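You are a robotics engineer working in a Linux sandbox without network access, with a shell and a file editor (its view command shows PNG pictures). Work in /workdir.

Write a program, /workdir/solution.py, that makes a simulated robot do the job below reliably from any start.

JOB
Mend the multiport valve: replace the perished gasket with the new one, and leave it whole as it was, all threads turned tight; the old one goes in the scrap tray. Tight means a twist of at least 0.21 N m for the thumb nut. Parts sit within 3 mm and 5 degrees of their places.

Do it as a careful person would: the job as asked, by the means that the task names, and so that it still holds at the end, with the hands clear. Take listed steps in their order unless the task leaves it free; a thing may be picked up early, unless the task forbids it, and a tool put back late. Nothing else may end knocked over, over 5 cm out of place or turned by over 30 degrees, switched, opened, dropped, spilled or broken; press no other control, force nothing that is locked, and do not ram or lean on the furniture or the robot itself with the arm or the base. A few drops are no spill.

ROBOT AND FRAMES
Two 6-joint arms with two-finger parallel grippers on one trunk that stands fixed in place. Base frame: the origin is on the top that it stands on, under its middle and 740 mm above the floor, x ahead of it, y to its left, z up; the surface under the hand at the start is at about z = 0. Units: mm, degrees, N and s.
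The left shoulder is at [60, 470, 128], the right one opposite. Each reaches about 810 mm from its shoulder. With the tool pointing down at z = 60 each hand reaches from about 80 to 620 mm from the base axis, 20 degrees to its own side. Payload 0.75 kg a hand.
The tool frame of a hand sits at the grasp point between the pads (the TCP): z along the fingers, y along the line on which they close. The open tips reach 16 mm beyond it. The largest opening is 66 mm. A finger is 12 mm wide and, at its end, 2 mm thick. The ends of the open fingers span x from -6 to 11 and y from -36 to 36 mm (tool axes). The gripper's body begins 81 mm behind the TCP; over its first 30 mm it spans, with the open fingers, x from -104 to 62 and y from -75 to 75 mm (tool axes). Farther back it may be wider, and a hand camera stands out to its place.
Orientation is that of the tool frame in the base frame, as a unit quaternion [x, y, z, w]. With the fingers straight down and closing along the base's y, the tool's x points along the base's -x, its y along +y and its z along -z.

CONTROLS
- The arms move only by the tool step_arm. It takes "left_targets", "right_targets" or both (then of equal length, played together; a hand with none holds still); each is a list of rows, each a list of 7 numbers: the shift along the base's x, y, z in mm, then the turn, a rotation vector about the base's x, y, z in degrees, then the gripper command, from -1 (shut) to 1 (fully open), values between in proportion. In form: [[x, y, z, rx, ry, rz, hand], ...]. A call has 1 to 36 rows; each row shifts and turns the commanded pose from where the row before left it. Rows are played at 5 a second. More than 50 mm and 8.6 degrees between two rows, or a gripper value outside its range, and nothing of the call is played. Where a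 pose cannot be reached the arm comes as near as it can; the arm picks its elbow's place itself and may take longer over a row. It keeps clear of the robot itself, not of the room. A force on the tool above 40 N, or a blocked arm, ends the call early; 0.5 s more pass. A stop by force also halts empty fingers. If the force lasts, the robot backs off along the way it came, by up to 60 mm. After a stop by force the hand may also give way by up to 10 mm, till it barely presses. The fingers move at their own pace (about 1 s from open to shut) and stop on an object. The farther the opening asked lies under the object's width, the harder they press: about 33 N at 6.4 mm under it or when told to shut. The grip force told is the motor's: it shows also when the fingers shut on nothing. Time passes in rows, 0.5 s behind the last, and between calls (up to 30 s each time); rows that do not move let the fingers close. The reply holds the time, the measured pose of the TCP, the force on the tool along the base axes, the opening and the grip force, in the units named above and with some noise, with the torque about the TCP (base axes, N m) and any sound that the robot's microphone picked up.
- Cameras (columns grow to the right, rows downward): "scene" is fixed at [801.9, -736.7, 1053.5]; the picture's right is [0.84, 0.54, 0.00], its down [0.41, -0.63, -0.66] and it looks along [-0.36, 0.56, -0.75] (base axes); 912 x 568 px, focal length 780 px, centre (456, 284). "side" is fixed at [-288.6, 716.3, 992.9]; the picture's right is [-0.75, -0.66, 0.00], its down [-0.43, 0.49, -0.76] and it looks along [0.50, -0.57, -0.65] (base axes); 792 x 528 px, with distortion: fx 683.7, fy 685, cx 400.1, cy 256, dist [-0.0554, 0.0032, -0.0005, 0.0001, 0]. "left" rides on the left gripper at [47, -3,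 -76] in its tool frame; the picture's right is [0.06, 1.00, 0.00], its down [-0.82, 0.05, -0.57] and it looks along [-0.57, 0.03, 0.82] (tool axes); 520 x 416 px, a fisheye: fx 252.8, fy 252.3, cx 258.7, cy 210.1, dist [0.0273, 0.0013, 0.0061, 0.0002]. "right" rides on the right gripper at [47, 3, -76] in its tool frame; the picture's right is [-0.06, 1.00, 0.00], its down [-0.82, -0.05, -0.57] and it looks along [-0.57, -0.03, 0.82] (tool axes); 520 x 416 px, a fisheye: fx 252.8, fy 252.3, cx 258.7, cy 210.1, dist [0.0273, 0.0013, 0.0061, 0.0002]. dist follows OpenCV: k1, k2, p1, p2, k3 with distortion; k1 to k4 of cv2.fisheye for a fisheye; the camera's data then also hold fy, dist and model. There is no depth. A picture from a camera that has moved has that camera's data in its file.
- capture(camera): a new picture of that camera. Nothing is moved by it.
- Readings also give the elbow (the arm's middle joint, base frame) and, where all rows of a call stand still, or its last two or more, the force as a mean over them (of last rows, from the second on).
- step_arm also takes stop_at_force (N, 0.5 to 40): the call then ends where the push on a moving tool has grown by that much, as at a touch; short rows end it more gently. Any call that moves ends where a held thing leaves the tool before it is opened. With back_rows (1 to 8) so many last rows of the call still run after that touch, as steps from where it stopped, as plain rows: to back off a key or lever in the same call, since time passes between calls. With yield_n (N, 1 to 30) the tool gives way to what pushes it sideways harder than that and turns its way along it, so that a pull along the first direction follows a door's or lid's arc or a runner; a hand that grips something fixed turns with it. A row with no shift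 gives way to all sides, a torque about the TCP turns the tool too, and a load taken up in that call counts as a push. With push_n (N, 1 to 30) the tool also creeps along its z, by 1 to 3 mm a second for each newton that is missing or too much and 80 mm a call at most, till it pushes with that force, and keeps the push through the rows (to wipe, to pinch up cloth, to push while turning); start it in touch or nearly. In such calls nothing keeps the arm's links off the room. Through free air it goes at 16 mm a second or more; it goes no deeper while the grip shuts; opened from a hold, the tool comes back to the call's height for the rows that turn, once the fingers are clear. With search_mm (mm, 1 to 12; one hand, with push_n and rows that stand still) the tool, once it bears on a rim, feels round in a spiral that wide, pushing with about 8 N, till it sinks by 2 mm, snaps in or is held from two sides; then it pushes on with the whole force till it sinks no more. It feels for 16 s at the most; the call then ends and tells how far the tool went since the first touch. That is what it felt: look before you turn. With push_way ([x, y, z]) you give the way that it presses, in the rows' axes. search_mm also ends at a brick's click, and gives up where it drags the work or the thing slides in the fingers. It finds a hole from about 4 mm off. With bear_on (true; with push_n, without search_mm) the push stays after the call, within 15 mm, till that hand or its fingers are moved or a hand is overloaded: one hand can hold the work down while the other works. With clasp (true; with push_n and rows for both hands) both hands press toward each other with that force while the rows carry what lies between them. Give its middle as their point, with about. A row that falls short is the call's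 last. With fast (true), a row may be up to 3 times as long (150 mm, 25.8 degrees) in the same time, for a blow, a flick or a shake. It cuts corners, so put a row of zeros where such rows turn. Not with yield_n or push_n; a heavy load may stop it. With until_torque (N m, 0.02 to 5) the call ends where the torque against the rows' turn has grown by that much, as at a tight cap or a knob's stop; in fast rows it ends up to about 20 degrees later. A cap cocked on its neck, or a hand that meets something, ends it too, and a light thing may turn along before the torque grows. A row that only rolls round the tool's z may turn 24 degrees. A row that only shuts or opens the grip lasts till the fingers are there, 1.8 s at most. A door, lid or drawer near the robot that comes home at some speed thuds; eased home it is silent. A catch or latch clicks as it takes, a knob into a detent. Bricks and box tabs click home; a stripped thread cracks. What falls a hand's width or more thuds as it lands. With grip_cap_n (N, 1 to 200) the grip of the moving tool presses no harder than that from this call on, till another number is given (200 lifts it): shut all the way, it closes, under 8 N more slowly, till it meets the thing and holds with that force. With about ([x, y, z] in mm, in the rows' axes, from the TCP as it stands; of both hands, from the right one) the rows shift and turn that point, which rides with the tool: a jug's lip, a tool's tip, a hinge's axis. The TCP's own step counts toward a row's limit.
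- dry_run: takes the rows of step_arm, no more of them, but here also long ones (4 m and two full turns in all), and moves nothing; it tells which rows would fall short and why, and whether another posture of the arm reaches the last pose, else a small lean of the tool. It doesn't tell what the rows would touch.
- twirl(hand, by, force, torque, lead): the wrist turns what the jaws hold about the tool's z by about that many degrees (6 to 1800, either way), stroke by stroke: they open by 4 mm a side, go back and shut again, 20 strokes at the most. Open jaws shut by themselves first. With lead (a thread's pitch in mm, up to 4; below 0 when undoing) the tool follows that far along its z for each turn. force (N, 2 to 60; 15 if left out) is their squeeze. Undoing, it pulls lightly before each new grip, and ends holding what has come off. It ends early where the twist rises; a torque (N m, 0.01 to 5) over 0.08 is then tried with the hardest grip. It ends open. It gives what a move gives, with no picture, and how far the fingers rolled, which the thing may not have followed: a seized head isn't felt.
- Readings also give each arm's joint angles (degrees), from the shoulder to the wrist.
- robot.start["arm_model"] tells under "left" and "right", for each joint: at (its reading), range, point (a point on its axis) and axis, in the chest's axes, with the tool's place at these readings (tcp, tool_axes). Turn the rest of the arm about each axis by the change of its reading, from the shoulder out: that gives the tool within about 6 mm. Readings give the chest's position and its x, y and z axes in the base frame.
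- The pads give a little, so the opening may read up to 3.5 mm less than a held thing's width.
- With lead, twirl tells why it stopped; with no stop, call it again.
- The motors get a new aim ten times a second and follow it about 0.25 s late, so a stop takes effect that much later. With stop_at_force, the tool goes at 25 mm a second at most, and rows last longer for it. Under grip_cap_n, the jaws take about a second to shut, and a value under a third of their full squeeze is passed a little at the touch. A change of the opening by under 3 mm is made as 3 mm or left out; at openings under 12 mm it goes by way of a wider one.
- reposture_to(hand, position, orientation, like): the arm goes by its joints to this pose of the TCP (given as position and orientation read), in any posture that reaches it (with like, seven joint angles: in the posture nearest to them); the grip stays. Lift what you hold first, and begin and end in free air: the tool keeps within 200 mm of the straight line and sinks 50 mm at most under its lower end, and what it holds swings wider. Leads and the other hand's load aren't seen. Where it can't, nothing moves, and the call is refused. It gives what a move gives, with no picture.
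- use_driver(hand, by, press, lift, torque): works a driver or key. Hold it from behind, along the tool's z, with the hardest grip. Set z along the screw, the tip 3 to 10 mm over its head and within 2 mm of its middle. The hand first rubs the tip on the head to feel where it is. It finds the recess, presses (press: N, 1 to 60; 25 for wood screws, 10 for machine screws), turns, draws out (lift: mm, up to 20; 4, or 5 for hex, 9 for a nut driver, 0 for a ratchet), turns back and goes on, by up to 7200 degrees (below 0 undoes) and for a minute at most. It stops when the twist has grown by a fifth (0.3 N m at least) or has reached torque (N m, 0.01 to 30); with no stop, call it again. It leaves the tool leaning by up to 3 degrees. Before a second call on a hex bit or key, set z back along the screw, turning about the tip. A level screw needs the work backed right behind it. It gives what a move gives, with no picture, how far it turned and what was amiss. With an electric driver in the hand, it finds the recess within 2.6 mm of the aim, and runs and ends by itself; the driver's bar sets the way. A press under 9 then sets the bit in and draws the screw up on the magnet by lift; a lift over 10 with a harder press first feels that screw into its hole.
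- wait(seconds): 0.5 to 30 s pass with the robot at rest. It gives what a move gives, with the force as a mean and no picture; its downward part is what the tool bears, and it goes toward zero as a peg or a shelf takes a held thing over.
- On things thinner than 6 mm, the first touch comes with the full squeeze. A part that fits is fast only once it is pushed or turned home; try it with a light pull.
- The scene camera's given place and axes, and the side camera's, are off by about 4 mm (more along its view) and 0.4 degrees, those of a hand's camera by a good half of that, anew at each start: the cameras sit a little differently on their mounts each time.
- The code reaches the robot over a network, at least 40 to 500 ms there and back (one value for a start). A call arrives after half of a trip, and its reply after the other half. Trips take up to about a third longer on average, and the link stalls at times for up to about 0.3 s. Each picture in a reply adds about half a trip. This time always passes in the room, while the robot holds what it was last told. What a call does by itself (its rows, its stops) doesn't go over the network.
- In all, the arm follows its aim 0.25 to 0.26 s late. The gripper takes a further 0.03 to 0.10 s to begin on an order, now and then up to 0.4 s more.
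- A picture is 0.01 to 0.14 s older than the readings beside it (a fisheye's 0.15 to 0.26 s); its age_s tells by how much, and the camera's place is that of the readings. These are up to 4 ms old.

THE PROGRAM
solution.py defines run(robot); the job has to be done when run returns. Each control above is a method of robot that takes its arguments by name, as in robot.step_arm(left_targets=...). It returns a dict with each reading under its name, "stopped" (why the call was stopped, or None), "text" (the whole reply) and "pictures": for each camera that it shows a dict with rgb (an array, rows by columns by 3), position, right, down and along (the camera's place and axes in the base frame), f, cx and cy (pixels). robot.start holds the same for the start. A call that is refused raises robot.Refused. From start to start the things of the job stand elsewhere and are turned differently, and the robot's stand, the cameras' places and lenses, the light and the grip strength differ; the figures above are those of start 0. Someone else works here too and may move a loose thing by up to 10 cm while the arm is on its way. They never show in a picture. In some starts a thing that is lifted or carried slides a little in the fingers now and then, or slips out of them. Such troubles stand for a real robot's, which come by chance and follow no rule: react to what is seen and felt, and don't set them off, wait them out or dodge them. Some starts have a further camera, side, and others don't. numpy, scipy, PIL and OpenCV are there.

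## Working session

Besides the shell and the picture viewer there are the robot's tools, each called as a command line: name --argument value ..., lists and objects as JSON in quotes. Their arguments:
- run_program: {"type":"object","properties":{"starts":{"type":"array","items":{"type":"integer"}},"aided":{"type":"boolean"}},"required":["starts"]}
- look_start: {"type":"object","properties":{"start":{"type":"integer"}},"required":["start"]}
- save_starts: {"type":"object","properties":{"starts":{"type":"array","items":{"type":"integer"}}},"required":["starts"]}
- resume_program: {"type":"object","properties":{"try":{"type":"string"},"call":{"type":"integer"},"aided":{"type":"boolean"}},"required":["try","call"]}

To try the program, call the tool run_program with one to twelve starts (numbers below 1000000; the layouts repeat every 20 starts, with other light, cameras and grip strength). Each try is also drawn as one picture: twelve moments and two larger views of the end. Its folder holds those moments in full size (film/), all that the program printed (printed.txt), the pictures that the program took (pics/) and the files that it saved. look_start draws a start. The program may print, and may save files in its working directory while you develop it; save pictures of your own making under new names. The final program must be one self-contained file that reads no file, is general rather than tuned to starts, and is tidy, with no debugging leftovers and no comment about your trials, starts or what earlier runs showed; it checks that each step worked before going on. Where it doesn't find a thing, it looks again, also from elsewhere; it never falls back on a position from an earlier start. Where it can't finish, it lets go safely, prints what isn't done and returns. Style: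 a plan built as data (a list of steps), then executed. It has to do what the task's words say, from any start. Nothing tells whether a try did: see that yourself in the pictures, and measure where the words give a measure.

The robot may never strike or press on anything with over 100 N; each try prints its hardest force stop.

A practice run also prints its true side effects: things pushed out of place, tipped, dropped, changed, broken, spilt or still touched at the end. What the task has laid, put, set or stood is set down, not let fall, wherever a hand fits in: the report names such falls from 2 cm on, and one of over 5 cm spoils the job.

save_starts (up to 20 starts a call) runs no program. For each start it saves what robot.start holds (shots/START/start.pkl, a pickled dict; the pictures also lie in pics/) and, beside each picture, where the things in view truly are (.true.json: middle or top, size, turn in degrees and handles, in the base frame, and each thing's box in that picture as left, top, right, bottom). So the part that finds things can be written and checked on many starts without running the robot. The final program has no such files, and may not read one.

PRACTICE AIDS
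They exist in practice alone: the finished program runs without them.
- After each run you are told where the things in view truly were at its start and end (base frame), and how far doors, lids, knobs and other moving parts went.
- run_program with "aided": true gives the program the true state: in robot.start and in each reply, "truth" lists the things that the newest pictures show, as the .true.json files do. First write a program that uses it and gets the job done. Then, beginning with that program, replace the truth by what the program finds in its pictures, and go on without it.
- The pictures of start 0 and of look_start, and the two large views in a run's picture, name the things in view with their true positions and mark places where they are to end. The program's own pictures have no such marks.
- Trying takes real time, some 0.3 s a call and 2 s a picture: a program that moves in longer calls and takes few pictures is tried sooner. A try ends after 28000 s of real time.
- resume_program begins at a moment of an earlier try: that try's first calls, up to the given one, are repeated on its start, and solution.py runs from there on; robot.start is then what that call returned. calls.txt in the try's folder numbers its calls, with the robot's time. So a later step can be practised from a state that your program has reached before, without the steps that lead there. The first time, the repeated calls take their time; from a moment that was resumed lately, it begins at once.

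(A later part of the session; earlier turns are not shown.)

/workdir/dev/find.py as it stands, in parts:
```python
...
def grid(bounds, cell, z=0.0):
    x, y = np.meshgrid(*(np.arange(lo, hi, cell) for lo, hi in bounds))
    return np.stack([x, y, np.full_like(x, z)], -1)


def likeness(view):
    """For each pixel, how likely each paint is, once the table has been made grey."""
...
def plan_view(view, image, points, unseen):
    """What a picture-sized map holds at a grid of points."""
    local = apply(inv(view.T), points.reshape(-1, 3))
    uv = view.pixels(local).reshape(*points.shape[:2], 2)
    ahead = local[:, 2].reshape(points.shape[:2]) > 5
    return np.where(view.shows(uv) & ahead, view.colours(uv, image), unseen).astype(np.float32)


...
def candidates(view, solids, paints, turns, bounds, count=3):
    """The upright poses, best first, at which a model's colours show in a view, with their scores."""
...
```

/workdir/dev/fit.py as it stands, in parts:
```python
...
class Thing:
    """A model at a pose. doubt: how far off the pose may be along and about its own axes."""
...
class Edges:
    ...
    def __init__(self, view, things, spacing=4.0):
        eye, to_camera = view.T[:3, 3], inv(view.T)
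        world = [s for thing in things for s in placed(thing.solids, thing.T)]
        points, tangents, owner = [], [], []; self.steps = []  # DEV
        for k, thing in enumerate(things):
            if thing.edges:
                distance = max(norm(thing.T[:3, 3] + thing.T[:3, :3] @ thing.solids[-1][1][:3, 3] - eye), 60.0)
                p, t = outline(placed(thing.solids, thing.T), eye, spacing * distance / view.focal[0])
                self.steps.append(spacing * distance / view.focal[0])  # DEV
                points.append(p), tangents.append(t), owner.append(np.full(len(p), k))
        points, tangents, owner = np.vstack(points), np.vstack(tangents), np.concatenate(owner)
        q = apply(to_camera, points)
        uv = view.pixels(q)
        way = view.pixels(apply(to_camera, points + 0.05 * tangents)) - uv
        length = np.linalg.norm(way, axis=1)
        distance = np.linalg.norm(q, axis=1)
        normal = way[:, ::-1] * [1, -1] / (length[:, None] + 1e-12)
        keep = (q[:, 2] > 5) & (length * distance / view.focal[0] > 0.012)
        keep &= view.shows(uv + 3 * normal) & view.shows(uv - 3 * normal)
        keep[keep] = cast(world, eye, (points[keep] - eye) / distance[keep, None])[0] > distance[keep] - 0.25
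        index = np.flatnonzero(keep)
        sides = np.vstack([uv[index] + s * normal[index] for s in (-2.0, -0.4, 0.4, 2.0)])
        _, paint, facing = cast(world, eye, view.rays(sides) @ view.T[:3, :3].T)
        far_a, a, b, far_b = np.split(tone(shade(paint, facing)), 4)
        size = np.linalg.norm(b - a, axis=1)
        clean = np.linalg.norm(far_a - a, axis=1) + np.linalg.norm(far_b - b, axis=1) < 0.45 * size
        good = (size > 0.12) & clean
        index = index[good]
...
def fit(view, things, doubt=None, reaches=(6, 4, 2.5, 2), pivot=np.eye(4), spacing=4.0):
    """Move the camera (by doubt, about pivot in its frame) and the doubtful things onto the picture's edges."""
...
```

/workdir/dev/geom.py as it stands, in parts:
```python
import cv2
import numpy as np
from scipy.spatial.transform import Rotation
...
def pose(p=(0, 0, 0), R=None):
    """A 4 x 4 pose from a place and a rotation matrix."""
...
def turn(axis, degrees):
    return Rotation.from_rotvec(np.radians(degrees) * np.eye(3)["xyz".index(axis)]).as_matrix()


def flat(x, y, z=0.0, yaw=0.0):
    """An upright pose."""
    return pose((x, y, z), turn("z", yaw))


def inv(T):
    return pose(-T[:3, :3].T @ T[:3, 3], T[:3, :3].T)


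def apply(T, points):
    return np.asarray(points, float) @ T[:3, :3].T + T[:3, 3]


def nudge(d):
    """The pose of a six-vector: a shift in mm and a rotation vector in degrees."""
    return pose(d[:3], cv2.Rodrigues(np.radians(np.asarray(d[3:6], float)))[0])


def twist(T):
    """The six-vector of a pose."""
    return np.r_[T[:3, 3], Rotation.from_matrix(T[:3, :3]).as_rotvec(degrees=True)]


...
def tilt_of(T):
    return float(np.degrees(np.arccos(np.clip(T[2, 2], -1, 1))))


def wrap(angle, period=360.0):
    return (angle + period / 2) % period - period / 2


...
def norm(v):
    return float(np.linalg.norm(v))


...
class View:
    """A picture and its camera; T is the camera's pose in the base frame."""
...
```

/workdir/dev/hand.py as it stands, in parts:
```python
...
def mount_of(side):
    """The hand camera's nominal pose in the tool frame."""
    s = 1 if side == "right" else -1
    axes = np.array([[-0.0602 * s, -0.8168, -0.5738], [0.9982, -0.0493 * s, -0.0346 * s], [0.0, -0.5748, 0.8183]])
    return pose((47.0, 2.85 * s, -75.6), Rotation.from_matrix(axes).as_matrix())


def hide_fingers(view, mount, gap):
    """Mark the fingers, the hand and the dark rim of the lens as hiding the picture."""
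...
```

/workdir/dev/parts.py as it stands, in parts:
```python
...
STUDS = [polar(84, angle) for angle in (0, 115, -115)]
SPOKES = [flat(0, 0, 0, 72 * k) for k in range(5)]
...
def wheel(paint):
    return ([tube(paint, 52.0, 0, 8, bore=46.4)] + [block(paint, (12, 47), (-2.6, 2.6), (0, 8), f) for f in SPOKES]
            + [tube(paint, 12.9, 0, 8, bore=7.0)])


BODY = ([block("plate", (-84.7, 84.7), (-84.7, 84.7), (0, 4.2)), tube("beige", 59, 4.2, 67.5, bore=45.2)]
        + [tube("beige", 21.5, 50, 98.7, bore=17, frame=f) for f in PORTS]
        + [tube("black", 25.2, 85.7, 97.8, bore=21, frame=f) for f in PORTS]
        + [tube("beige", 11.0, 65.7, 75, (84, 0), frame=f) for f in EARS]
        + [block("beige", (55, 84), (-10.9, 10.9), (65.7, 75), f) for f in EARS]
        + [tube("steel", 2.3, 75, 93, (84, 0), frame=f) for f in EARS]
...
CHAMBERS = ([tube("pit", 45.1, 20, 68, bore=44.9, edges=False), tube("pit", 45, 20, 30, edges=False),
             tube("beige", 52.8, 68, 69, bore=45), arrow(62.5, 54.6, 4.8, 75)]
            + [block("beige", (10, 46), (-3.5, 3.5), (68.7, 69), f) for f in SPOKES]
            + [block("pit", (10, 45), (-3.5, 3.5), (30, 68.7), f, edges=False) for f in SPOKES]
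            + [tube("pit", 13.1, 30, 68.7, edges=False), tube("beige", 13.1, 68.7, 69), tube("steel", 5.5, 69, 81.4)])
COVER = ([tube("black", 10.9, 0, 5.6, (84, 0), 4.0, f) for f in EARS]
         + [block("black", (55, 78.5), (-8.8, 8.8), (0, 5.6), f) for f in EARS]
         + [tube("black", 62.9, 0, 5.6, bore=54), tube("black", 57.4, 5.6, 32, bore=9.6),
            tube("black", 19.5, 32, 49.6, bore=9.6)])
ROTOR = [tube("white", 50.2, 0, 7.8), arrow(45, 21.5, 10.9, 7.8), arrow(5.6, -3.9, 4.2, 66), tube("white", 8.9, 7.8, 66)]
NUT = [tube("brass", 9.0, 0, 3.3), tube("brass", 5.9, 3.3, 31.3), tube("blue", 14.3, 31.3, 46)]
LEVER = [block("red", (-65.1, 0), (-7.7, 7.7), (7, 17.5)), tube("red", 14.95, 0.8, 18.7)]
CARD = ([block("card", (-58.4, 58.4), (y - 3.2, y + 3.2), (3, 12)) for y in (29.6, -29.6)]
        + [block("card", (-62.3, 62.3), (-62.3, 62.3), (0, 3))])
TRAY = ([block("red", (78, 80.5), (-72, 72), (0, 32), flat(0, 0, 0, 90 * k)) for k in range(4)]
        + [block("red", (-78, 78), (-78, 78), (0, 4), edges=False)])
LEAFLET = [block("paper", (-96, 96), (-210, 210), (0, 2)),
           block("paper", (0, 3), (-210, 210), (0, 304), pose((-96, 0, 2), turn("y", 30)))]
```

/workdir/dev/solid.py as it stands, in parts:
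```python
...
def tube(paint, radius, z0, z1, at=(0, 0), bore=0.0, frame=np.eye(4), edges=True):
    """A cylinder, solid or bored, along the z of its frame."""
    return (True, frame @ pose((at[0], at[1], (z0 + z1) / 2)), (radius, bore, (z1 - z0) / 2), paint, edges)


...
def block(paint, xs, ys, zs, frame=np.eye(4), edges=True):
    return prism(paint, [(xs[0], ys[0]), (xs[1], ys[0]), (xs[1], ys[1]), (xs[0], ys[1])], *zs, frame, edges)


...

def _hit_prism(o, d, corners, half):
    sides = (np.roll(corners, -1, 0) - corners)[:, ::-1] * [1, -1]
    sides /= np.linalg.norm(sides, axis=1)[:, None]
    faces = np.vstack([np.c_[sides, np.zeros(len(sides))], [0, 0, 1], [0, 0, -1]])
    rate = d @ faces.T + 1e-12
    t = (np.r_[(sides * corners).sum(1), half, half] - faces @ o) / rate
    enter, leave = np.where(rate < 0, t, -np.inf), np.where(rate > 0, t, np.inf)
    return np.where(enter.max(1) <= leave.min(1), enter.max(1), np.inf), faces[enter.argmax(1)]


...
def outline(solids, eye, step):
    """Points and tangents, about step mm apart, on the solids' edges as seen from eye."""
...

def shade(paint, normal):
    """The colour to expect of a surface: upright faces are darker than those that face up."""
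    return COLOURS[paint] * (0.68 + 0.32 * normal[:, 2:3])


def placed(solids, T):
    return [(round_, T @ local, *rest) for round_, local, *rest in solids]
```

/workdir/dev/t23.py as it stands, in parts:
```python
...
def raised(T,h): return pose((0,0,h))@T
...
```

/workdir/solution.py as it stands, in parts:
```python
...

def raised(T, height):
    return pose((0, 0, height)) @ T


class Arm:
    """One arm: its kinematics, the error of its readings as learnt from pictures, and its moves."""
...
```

```bash
cd /workdir/dev; cp arm.py arm_old.py; python3 - <<'EOF'
s=open('parts.py').read()
a=s.index("TRAY = "); b=s.index("LEAFLET = ")
s=s[:a]+'''TRAY = ([block("red", (far - 2.5, far), (-half, half), (4, 32), flat(0, 0, 0, 45 * k))
         for k, (far, half) in enumerate([(78.5, 71.5), (106.0, 5.0)] * 4)]
        + [block("red", (-75, 75), (-75, 75), (0, 4), edges=False)])
'''+s[b:]
s+='''ROBOT = [tube("black", 55, 0, 90), tube("black", 30, 90, 700)] + [tube("black", 105, 0, 100, (60, y)) for y in (470, -470)]


@dataclass(eq=False)
class Kind:
    """A kind of thing: how it looks, how the hand takes it and how it goes into its seat."""
    solids: list
    paints: tuple = ()        # the colours by which it is found
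    period: float = 360.0     # the turn after which it looks the same; 0 if it is round
    sketch: list = None       # a plainer model to find it by
    rests: tuple = (np.eye(4),)  # the ways in which it can lie
    grips: list = ()          # where the middle of the pads goes, with the heading of the hand
    pad: float = 0.0          # how far ahead of the TCP that middle is
    width: float = 0.0        # the fingers' gap when they hold it
    opening: float = 0.0      # the fingers' gap round it
    mouths: tuple = ()        # the heights over its seat at which it enters something
    lift: float = 40.0        # how far it is lifted to come clear of its seat

    def __post_init__(self):
        self.shell = outline(self.solids, np.array([0, 0, 2e4]), 9.0)[0]
        self.size = float(np.linalg.norm(self.shell, axis=1).max())


def all_round(height):
    return [flat(0, 0, height, heading) for heading in range(0, 360, 15)]


def gasket(paint):
    return Kind(wheel(paint), (paint,), 72.0, rests=(flat(0, 0, 12), np.eye(4)), pad=13.5, width=4.2, opening=18.0,
                grips=[f @ flat(25, 0, 5, heading) for f in SPOKES for heading in (0, 180)], mouths=(14, 6))


SEATS = {"lever": flat(0, 0, 129), "cover": flat(0, 0, 75), "rotor": flat(0, 0, 77),
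         "old gasket": flat(0, 0, 69), "new gasket": flat(0, 0, 69),
         **{f"nut {k + 1}": flat(*stud[:2], 81) for k, stud in enumerate(STUDS)}}
NUTS = [name for name in SEATS if name.startswith("nut")]
KINDS = {
    "lever": Kind(LEVER, ("red",), pad=7.5, width=28.9, opening=46.0, mouths=(14,),
                  grips=[flat(0, 0, 10.5, a + b) for a in (0, 180) for b in (0, 20, -20)]),
    "cover": Kind(COVER, ("black",), grips=all_round(42), pad=9, width=39.4, opening=56.0, mouths=(42, 18), lift=85.0),
    "rotor": Kind(ROTOR, ("white", "red"), grips=all_round(54), pad=6, width=17.0, opening=36.0, mouths=(6,)),
    "old gasket": gasket("worn"),
    "new gasket": gasket("black"),
    **dict.fromkeys(NUTS, Kind(NUT, ("blue",), 0.0, grips=all_round(39), pad=6.5, width=27.3, opening=42.0, mouths=(12,))),
    "card": Kind(CARD, ("card",), 180.0, [block("card", (-62, 62), (-62, 62), (0, 4))]),
    "tray": Kind(TRAY, ("red",), 90.0, [block("red", (-80, 80), (-80, 80), (0, 18))]),
    "leaflet": Kind(LEAFLET),
    "robot": Kind(ROBOT),
    "body": Kind(BODY + CHAMBERS),
}
VALVE = Kind(BODY + [s for name in ["cover", *NUTS, "lever"] for s in placed(KINDS[name].solids, SEATS[name])],
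             ("blue", "red", "black"))
'''
open('parts.py','w').write(s)
s=open('geom.py').read()
s=s.replace("import cv2\n","from dataclasses import dataclass\n\nimport cv2\n")
s=s.replace("Rotation.from_matrix(T[:3, :3]).as_rotvec(degrees=True)]","np.degrees(cv2.Rodrigues(T[:3, :3])[0][:, 0])]")
s=s.replace('''    return Rotation.from_rotvec(np.radians(degrees) * np.eye(3)["xyz".index(axis)]).as_matrix()''','''    return cv2.Rodrigues(np.radians(degrees) * np.eye(3)["xyz".index(axis)])[0]''')
s=s.replace('''def inv(T):''','''def raised(T, height):
    return pose((0, 0, height)) @ T


def inv(T):''')
open('geom.py','w').write(s)
s=open('solid.py').read()
s=s.replace('''def _hit_prism(o, d, corners, half):
    sides = (np.roll(corners, -1, 0) - corners)[:, ::-1] * [1, -1]
    sides /= np.linalg.norm(sides, axis=1)[:, None]
''','''def _normals(corners):
    sides = (np.roll(corners, -1, 0) - corners)[:, ::-1] * [1, -1]
    return sides / np.linalg.norm(sides, axis=1)[:, None]


def _hit_prism(o, d, corners, half):
    sides = _normals(corners)
''')
s=s.replace('''def shade(paint, normal):''','''def distance(solids, points):
    """How far each point is from the nearest of the solids; below 0 inside."""
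    nearest = np.full(len(points), np.inf)
    for round_, T, size, _, _ in solids:
        p = (points - T[:3, 3]) @ T[:3, :3]
        if round_:
            r = np.hypot(p[:, 0], p[:, 1])
            side = np.maximum(r - size[0], size[1] - r) if size[1] else r - size[0]
        else:
            sides = _normals(size[0])
            side = (p[:, :2] @ sides.T - (sides * size[0]).sum(1)).max(1)
        end = np.abs(p[:, 2]) - size[-1]
        nearest = np.minimum(nearest, np.where((side > 0) & (end > 0), np.hypot(side, end), np.maximum(side, end)))
    return nearest


def shade(paint, normal):''')
open('solid.py','w').write(s)
s=open('fit.py').read()
s=s.replace("; self.steps = []  # DEV","").replace("                self.steps.append(spacing * distance / view.focal[0])  # DEV\n","")
s=s.replace("distance = max(norm(","away = max(norm(").replace("spacing * distance / view.focal[0])","spacing * away / view.focal[0])")
s=s.replace("distance = np.linalg.norm(q, axis=1)","away = np.linalg.norm(q, axis=1)").replace("length * distance /","length * away /").replace("distance[keep","away[keep")
open('fit.py','w').write(s)
s=open('find.py').read()
s+='''

def find(view, kind, bounds, others=(), taken=()):
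    """The thing of this kind whose edges a view shows best, away from the places taken; or None."""
    found = []
    for rest in kind.rests:
        turns = np.arange(0, kind.period if tilt_of(rest) < 1 else 360, 9.0) if kind.period or tilt_of(rest) > 1 else [0.0]
        for T, score in candidates(view, placed(kind.sketch or kind.solids, rest), kind.paints, turns, bounds, 3 + len(taken)):
            if score > 0.17 and all(norm((T @ rest)[:2, 3] - place[:2]) > 18 for place in taken):
                thing = Thing(kind.solids, T @ rest, [7, 7, 2, 1, 1, 6])
                fit(view, [thing, *others], None, (10, 6, 4, 2.5, 2))
                thing.score = score  # DEV
                if thing.seen >= 20 and thing.support > 0.42:
                    found.append((thing.support + 0.5 * score, thing))
    return max(found, key=lambda pair: pair[0])[1] if found else None


class Floor:
    """Which parts of the table the pictures have shown bare, and which like paper."""
    CELL = 5.0
    BOUNDS = np.array([[-100.0, 900.0], [-700.0, 700.0]])

    def __init__(self):
        self.points = grid(self.BOUNDS, self.CELL)
        self.bare, self.paper = np.zeros((2, *self.points.shape[:2]), np.float32)

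    def add(self, view):
        maps = likeness(view)
        self.bare = np.maximum(self.bare, plan_view(view, maps["table"] * (1 - maps["paper"]), self.points, 0))
        self.paper = np.maximum(self.paper, plan_view(view, maps["paper"], self.points, 0))

    def at(self, image, points):
        i, j = np.round((points[..., :2] - self.BOUNDS[:, 0]) / self.CELL).astype(int).T
        return image[np.clip(j, 0, image.shape[0] - 1), np.clip(i, 0, image.shape[1] - 1)].T

    def leaflet(self):
        """Where a sheet of the leaflet's width stands facing the robot, with bare table before and beside it."""
        bare = np.clip(self.bare / 0.4, 0, 1)
        image = cv2.GaussianBlur(self.paper * (1 - bare) - bare, (0, 0), 1.0)
        front, side = np.linspace(-195, 195, 14), np.linspace(-85, -35, 4)
        rims = [np.array([(-96 + d, y, 0) for y in front] + [(x, s * (210 - d), 0) for x in side for s in (1, -1)])
                for d in (10, -14)]
        places, best = grid([(250, 760), (-300, 300)], self.CELL).reshape(-1, 1, 3), (0.0, None)
        for yaw in np.arange(-45, 46, 3.0):
            inner, outer = (self.at(image, places + rim @ turn("z", yaw).T).mean(1) for rim in rims)
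            k = (inner - outer).argmax()
            best = max(best, (inner[k] - outer[k], flat(*places[k, 0], yaw)), key=lambda pair: pair[0])
        self.score = best[0]  # DEV
        return best[1] if best[0] > 0.9 else None
'''
open('find.py','w').write(s)
EOF
cat > arm.py <<'EOF'
from find import *


# ---------------------------------------------------------------- arms

JOINTS = [0, 1, 3, 4, 5, 6]
PLAY = np.array([0.14, 0.74, 0.46, 0.14, 0.23, 0.19])  # degrees that friction lets each joint trail its command
SAG = np.array([0.0, 0.12, 0.08, 0.04, 0.0, 0.0])      # each joint's give, by its lever under the hand's weight
SLACK = np.array([1.5, 3.0, 6.0, 5.0, 5.0, 5.0])       # degrees that plans keep away from the joints' limits
SWING = 76.5                                           # beyond this the first joint meets the trunk
STRETCH = 18.0                                         # the elbow is nearly straight at this angle
DOWN = pose(R=np.diag([-1.0, 1.0, -1.0]))
OPEN = 66.0


class Trouble(Exception):
    """A step did not go as planned."""


def heading(T):
    """The yaw of a tool pose, told by the line on which the fingers close."""
    return float(np.degrees(np.arctan2(-T[0, 1], T[1, 1])))


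def gap_between(A, B):
    """The shift and turn, along the base's axes, that lead from A to B."""
    return twist(pose(B[:3, 3] - A[:3, 3], B[:3, :3] @ A[:3, :3].T))


def between(A, B, share):
    step = nudge(gap_between(A, B) * share)
    return pose(A[:3, 3] + step[:3, 3], step[:3, :3] @ A[:3, :3])


def leaning(lean, ahead, aside=0.0):
    """The tool's pose, leant about its closing line, when its point (aside, 0, ahead) is at the origin."""
    return pose(R=turn("y", lean)) @ DOWN @ pose((-aside, 0, -ahead))


class Arm:
    """One arm: its kinematics, the error of its readings as learnt from pictures, and its moves."""

    def __init__(self, robot, side):
        self.robot, self.side = robot, side
        model = robot.start["arm_model"][side]
        chest = pose(robot.start["chest position"])
        self.zero, self.limits = np.array(model["at"])[JOINTS], np.array(model["range"])[JOINTS] + [2.0, -2.0]
        self.limits[0, 1] = SWING
        self.axes = np.array(model["axis"], float)[JOINTS]
        self.axes /= np.linalg.norm(self.axes, axis=1)[:, None]
        self.points = apply(chest, np.array(model["point"])[JOINTS])
        self.tool = chest @ pose(model["tcp"], Rotation.from_matrix(np.array(model["tool_axes"]).T).as_matrix())
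        self.shoulder, self.outward = self.points[1], np.sign(self.points[1][1])
        self.wrist = apply(inv(self.tool), self.points[4])
        self.length = norm(self.points[2] - self.points[1]) + norm(self.points[4] - self.points[2])
        self.error = np.zeros(12)
        self.covariance = np.diag(np.array([1.0, 1.0, 1.0, 3.0, 3.0, 3.0, 12.0, 12.0, 4.0, 0.7, 0.7, 1.0]) ** 2)
        self.mount = mount_of(side)
        self.lag, self.opening, self.told = np.zeros(6), OPEN, OPEN
        self.load = self.hold = None
        self.read(robot.start)

    def read(self, reply):
        self.q = np.array(reply[self.side + "_joint angles"], float)[JOINTS]
        T, J = self.chain(self.q)
        miss = np.array(reply[self.side + "_position"]) - T[:3, 3]
        self.q += np.clip(J[:3].T @ np.linalg.solve(J[:3] @ J[:3].T + 30 * np.eye(3), miss), -0.05, 0.05)
        self.gap = reply[self.side + "_finger_gap"]
        self.wrist_torque = float(np.array(reply[self.side + "_torque"]) @ T[:3, 2])
        self.heard = reply.get("heard", "")
        self.reply = reply  # DEV

    # -- kinematics

    def chain(self, q):
        """The tool's pose at these joint angles, as the robot reads it, and its Jacobian per degree."""
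        T, axes, points = np.eye(4), np.zeros((6, 3)), np.zeros((6, 3))
        for j, (axis, point) in enumerate(zip(self.axes, self.points)):
            axes[j], points[j] = T[:3, :3] @ axis, T[:3, :3] @ point + T[:3, 3]
            R = cv2.Rodrigues(axis * np.radians(q[j] - self.zero[j]))[0]
            T = T @ pose(point - R @ point, R)
        T = T @ self.tool
        return T, np.vstack([np.radians(np.cross(axes, T[:3, 3] - points).T), axes.T])

    def stand(self, error):
        """The error of the arm's stand, as a pose."""
        return pose(self.points[0]) @ nudge(error[6:]) @ pose(-self.points[0])

    def true(self, q, error=None):
        error = self.error if error is None else error
        return self.stand(error) @ self.chain(q + error[:6])[0]

    @property
    def T(self):
        return self.true(self.q)

    def learn(self, T, covariance):
        """Take in that the tool is truly at T; the covariance is along the tool's axes."""
        here = self.T
        H = np.array([twist(inv(here) @ self.true(self.q, self.error + 0.01 * e)) for e in np.eye(12)]).T / 0.01
        self.covariance += np.diag(np.array([0, 0, 0, 0.04, 0.04, 0.04, 0.2, 0.2, 0.2, 0, 0, 0]) ** 2)
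        noise = 2 * covariance + np.diag(np.array([0.15, 0.15, 0.15, 0.05, 0.05, 0.05]) ** 2)
        gain = self.covariance @ H.T @ np.linalg.inv(H @ self.covariance @ H.T + noise)
        self.error += gain @ twist(inv(here) @ T)
        self.covariance = (np.eye(12) - gain @ H) @ self.covariance

    def solve(self, T, near=None, slack=0.0):
        """Joint angles that put the tool truly at T, going on from those given as near; or None."""
        goal = inv(self.stand(self.error)) @ T
        out, was = apply(goal, self.wrist) - self.shoulder, self.points[4] - self.shoulder
        bearing = np.degrees(np.arctan2(out[1], out[0]) - np.arctan2(was[1], was[0]))
        swing = self.zero[0] + bearing * self.axes[0, 2]
        if norm(out) > self.length or swing - self.error[0] > SWING + 0.5:
            return None
        if near is None:
            q = np.array([swing, 10.0, 70.0, 0.0, 90.0, 0.0])
            now, J = self.chain(q)
            q[5] = wrap(heading(goal) - heading(now)) * np.sign(J[5, 5])
        else:
            q = near + self.error[:6]
        for _ in range(25):
            now, J = self.chain(q)
            miss = gap_between(now, goal)
            if np.abs(miss).max() < 0.005:
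                bent, q = q[2] > STRETCH + slack * SLACK[2], q - self.error[:6]
                q[5] = wrap(q[5]) if near is None else q[5]
                inside = (q > self.limits[:, 0] + slack * SLACK) & (q < self.limits[:, 1] - slack * SLACK)
                return q if bent and inside.all() else None
            step = np.linalg.solve(J.T @ J + 1e-4 * np.eye(6), J.T @ miss)
            q = q + step / max(1.0, np.abs(step).max() / 25)
            q[2] = max(q[2], STRETCH - 3)
        return None

    def trace(self, poses, q=None):
        """Joint angles through these poses, one after the other."""
        path = [self.q if q is None else q]
        for T in poses:
            path.append(self.solve(T, path[-1], -0.3))
            if path[-1] is None:
                raise Trouble(f"the {self.side} hand cannot reach {np.round(T[:3, 3])}")
        return path[1:]

    def line(self, goal, pace):
        """Joint angles along the straight line to the goal, pace mm a row."""
        here, step = self.T, gap_between(self.T, goal)
        count = int(max(norm(step[:3]) / pace, norm(step[3:]) / np.clip(pace / 2, 1, 7.5))) + 1
        return self.trace([between(here, goal, (k + 1) / count) for k in range(count)])

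    def off(self, goal, point=(0, 0, 0)):
        """The shift that takes a point of the tool to where it is at the goal, and the turn left."""
        return gap_between(self.T @ pose(point), goal @ pose(point))

    # -- moves

    def command(self, q):
        """The commanded pose under which the arm hangs at these joint angles."""
        return self.chain(q + SAG * self.chain(q)[1][2])[0]

    def play(self, steps, **options):
        """Play rows; a change of the opening comes first, in a row of its own."""
        steps = [np.zeros(6)] * (self.opening != self.told) + list(steps)
        rows, self.told = [[*(float(x) for x in step), self.opening / 33 - 1] for step in steps], self.opening
        reply = self.robot.step_arm(**{self.side + "_targets": rows}, **options)
        self.read(reply)
        if reply["stopped"]:
            self.lag = np.clip(-SAG * self.chain(self.q)[1][2], -PLAY, PLAY)
            if "until_torque" not in options and "search_mm" not in options:
                raise Trouble(reply["stopped"])
        return reply["stopped"]

    def follow(self, path, rest=0, touching=False, **options):
        """Lead the joints along a path, commanding each beyond its friction's play.

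        What is left between command and arm counts as a press if the hand is touching, else as the arm's own error.
        """
        q, lag, steps, marks = self.q, self.lag, [], []
        aim = self.command(q + lag)
        first = np.clip(lag + 12 * (path[0] - q), -PLAY, PLAY)
        if np.abs(first - lag).max() > 0.3 and not touching:
            path = [q] + list(path)
        for goal in path:
            lag = np.clip(lag + 12 * (goal - q), -PLAY, PLAY) if goal is not q else lag + 0.85 * (first - lag)
            q, before = goal, aim
            aim = self.command(q + lag)
            step = gap_between(before, aim)
            rolls = norm(np.cross(step[3:], aim[:3, 2])) < 0.15 and norm(step[:3]) < 0.5
            parts = int(max(norm(step[:3]) / 49, norm(step[3:]) / (23.8 if rolls else 8.5))) + 1
            steps += [step / parts] * parts
            marks += [q + lag] * parts
        steps += [np.zeros(6)] * rest
        marks += marks[-1:] * rest
        for k in range(0, len(steps), 35):
            before = self.q
            if self.play(steps[k:k + 35], **options):
                return True
            self.lag = marks[k:k + 35][-1] - self.q
            if not touching:
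                self.lag = np.clip(self.lag, -PLAY, PLAY)
                self.lag += 0.5 * (np.abs(self.q - before) > 0.15) * (lag - self.lag)
        return False

    def move(self, goal, pace=8.0, rest=1, touching=False):
        self.follow(self.line(goal, pace), rest, touching)

    def settle(self, goal, within, point=(0, 0, 0), tries=3):
        """Correct what friction has left over on the way to a pose."""
        for _ in range(tries):
            d = self.off(goal, point)
            if norm(d[:2]) < within and abs(d[2]) < 0.8 + within and norm(d[3:]) < 0.5 + 0.5 * within:
                break
            self.move(goal)

    def relax(self):
        """Take the command back to where the arm is, so that it presses on nothing."""
        self.play([gap_between(self.command(self.q + self.lag), self.command(self.q))])
        self.lag = np.zeros(6)

    def grip(self, opening, cap=200.0):
        self.opening = opening
        self.play([np.zeros(6)], grip_cap_n=cap)

    def view(self):
        """A new picture of the hand's camera, placed where the camera is thought to be."""
        view = View(self.robot.capture(camera=self.side)["pictures"][self.side])
        view.T = self.T @ self.mount
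        hide_fingers(view, self.mount, self.gap)
        return view
EOF
```

```text
(no output)
```

```bash
cd /workdir; ls -la dev; wc -l dev/*.py; cat dev/build.py; cat dev/harness.py
```

```text
total 154740
drwxr-xr-x 2 agent agent      4096 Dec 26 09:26 .
drwxr-xr-x 7 agent agent      4096 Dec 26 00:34 ..
-rw-r--r-- 1 agent agent       770 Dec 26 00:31 D1.pkl
-rw-r--r-- 1 agent agent      1297 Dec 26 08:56 D2.pkl
-rw-r--r-- 1 agent agent     10835 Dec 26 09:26 arm.py
-rw-r--r-- 1 agent agent      9193 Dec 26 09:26 arm_old.py
-rw-r--r-- 1 agent agent      1809 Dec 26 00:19 base0.py
-rw-r--r-- 1 agent agent       305 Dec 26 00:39 build.py
-rw-r--r-- 1 agent agent      2548 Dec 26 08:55 calib.py
-rw-r--r-- 1 agent agent       497 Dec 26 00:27 data.py
-rw-r--r-- 1 agent agent       739 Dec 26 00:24 draw.py
-rw-r--r-- 1 agent agent      6990 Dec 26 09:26 find.py
-rw-r--r-- 1 agent agent      6987 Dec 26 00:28 fingerfit.pkl
-rw-r--r-- 1 agent agent 157508327 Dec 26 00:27 fingers.pkl
-rw-r--r-- 1 agent agent      8664 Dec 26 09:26 fit.py
-rw-r--r-- 1 agent agent      4500 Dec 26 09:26 geom.py
-rw-r--r-- 1 agent agent      3821 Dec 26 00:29 hand.py
-rw-r--r-- 1 agent agent      2001 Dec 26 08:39 harness.py
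-rw-r--r-- 1 agent agent     85645 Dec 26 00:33 kin.pkl
-rw-r--r-- 1 agent agent      1954 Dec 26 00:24 model0.py
-rw-r--r-- 1 agent agent      1925 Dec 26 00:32 model1.py
-rw-r--r-- 1 agent agent      4063 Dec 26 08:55 model2.py
-rw-r--r-- 1 agent agent       793 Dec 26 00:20 mont.py
-rw-r--r-- 1 agent agent      5788 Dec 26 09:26 parts.py
-rw-r--r-- 1 agent agent    558743 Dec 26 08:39 sets.pkl
-rw-r--r-- 1 agent agent      6195 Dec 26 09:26 solid.py
-rw-r--r-- 1 agent agent       999 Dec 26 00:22 t1.py
-rw-r--r-- 1 agent agent      1558 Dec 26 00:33 t10.py
-rw-r--r-- 1 agent agent      1729 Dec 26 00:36 t11.py
-rw-r--r-- 1 agent agent      1086 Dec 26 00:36 t12.py
-rw-r--r-- 1 agent agent      1425 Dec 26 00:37 t13.py
-rw-r--r-- 1 agent agent       756 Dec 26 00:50 t14.py
-rw-r--r-- 1 agent agent      1515 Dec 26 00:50 t15.py
-rw-r--r-- 1 agent agent       321 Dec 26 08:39 t16.py
-rw-r--r-- 1 agent agent      1166 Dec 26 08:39 t17.py
-rw-r--r-- 1 agent agent       821 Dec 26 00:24 t2.py
-rw-r--r-- 1 agent agent      2468 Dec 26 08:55 t20.py
-rw-r--r-- 1 agent agent      1256 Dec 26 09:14 t21.py
-rw-r--r-- 1 agent agent      1219 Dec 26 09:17 t22.py
-rw-r--r-- 1 agent agent      1700 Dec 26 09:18 t23.py
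-rw-r--r-- 1 agent agent      1539 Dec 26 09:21 t24.py
-rw-r--r-- 1 agent agent       593 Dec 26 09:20 t25.py
-rw-r--r-- 1 agent agent       777 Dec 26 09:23 t26.py
-rw-r--r-- 1 agent agent      1174 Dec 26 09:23 t27.py
-rw-r--r-- 1 agent agent       538 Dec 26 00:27 t3.py
-rw-r--r-- 1 agent agent      1536 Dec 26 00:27 t4.py
-rw-r--r-- 1 agent agent      3236 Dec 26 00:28 t5.py
-rw-r--r-- 1 agent agent       701 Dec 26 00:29 t6.py
-rw-r--r-- 1 agent agent      3220 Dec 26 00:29 t7.py
-rw-r--r-- 1 agent agent      1328 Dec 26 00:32 t8.py
-rw-r--r-- 1 agent agent      1681 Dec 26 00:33 t9.py
-rw-r--r-- 1 agent agent      1127 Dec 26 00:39 x1.py
-rw-r--r-- 1 agent agent      3390 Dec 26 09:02 x10.py
-rw-r--r-- 1 agent agent      2862 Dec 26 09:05 x11.py
-rw-r--r-- 1 agent agent      3812 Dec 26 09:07 x12.py
-rw-r--r-- 1 agent agent      1070 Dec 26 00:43 x2.py
-rw-r--r-- 1 agent agent      1159 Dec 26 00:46 x3.py
-rw-r--r-- 1 agent agent      2263 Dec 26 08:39 x4.py
-rw-r--r-- 1 agent agent      1412 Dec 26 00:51 x5.py
-rw-r--r-- 1 agent agent      1986 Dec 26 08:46 x6.py
-rw-r--r-- 1 agent agent      2223 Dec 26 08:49 x7.py
-rw-r--r-- 1 agent agent      1623 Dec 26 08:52 x8.py
-rw-r--r-- 1 agent agent      3985 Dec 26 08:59 x9.py
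-rw-r--r-- 1 agent agent      1671 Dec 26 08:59 xcommon.py
   227 dev/arm.py
   210 dev/arm_old.py
    33 dev/base0.py
     7 dev/build.py
    38 dev/calib.py
    10 dev/data.py
    13 dev/draw.py
   135 dev/find.py
   165 dev/fit.py
   129 dev/geom.py
    65 dev/hand.py
    42 dev/harness.py
    25 dev/model0.py
    21 dev/model1.py
    33 dev/model2.py
    14 dev/mont.py
    99 dev/parts.py
   142 dev/solid.py
    20 dev/t1.py
    28 dev/t10.py
    29 dev/t11.py
    16 dev/t12.py
    18 dev/t13.py
    16 dev/t14.py
    29 dev/t15.py
     5 dev/t16.py
    21 dev/t17.py
    15 dev/t2.py
    32 dev/t20.py
    17 dev/t21.py
    20 dev/t22.py
    25 dev/t23.py
    20 dev/t24.py
     8 dev/t25.py
    11 dev/t26.py
    20 dev/t27.py
    11 dev/t3.py
    31 dev/t4.py
    53 dev/t5.py
    14 dev/t6.py
    44 dev/t7.py
    20 dev/t8.py
    27 dev/t9.py
    19 dev/x1.py
    48 dev/x10.py
    42 dev/x11.py
    54 dev/x12.py
    20 dev/x2.py
    24 dev/x3.py
    38 dev/x4.py
    25 dev/x5.py
    34 dev/x6.py
    31 dev/x7.py
    25 dev/x8.py
    52 dev/x9.py
    31 dev/xcommon.py
  2401 total
import sys,re
mods=sys.argv[1:]; out=[]
for k,m in enumerate(mods):
    s=open(f'/workdir/dev/{m}.py').read()
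    s=re.sub(r'^from (geom|solid|fit|hand|arm|model\w*|parts|find|job) import \*\n','',s,flags=re.M)
    out.append(s.strip('\n'))
open('/workdir/solution.py','w').write('\n\n\n'.join(out)+'\n')


# DEV harness
import pickle as _pickle, builtins as _builtins, traceback as _tb
np.set_printoptions(suppress=True, precision=1, linewidth=200)
_LOG, _TXT = [], []
def say(*a):
    _TXT.append(' '.join(f'{x:.2f}' if isinstance(x, float) else str(x) for x in a))
class Spy:
    def __init__(s, robot):
        s.__dict__.update(r=robot, start=robot.start, Refused=robot.Refused, n=0, truth=robot.start.get('truth'), time=robot.start.get('time_s', 0))
    def __getattr__(s, name):
        def f(**k):
            try:
                r = getattr(s.r, name)(**k)
            except s.r.Refused as e:
                say('REFUSED', name, e); raise
            s.n += 1
            if r.get('truth') is not None: s.truth = r['truth']
            s.time = r.get('time_s', s.time)
            _LOG.append((name, k, r))
            if name not in ('capture', 'dry_run'):
                extra = [l for l in r['text'].split('\n') if l.split(':')[0] not in _KEYS and 'allow' not in l and 'mean force' not in l and not l.startswith('truth')]
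                if extra or r['stopped']: say(f'  #{s.n} t={s.time}', name, extra, 'STOPPED ' + str(r['stopped']) if r['stopped'] else '')
            return r
        return f
_KEYS = {'time_s', 'chest position', 'chest axes'} | {h + '_' + k for h in ('left', 'right') for k in ('position', 'orientation', 'force', 'torque', 'finger_gap', 'finger_force', 'joint angles', 'elbow')}
def dump(robot, state=None):
    _pickle.dump((robot.start, _LOG), open('log.pkl', 'wb'))
    open('say.txt', 'w').write('\n'.join(_TXT) + '\n')
    if state is not None: _pickle.dump(state, open('state.pkl', 'wb'))

import signal as _signal
class _Watchdog(BaseException): pass
def _bark(*a):
    _signal.alarm(20); raise _Watchdog('watchdog')
def watchdog(seconds):
    try:
        _signal.signal(_signal.SIGALRM, _bark); _signal.alarm(seconds)
    except ValueError:
        import threading, os
        t = threading.Timer(seconds, lambda: os._exit(3)); t.daemon = True; t.start()
```

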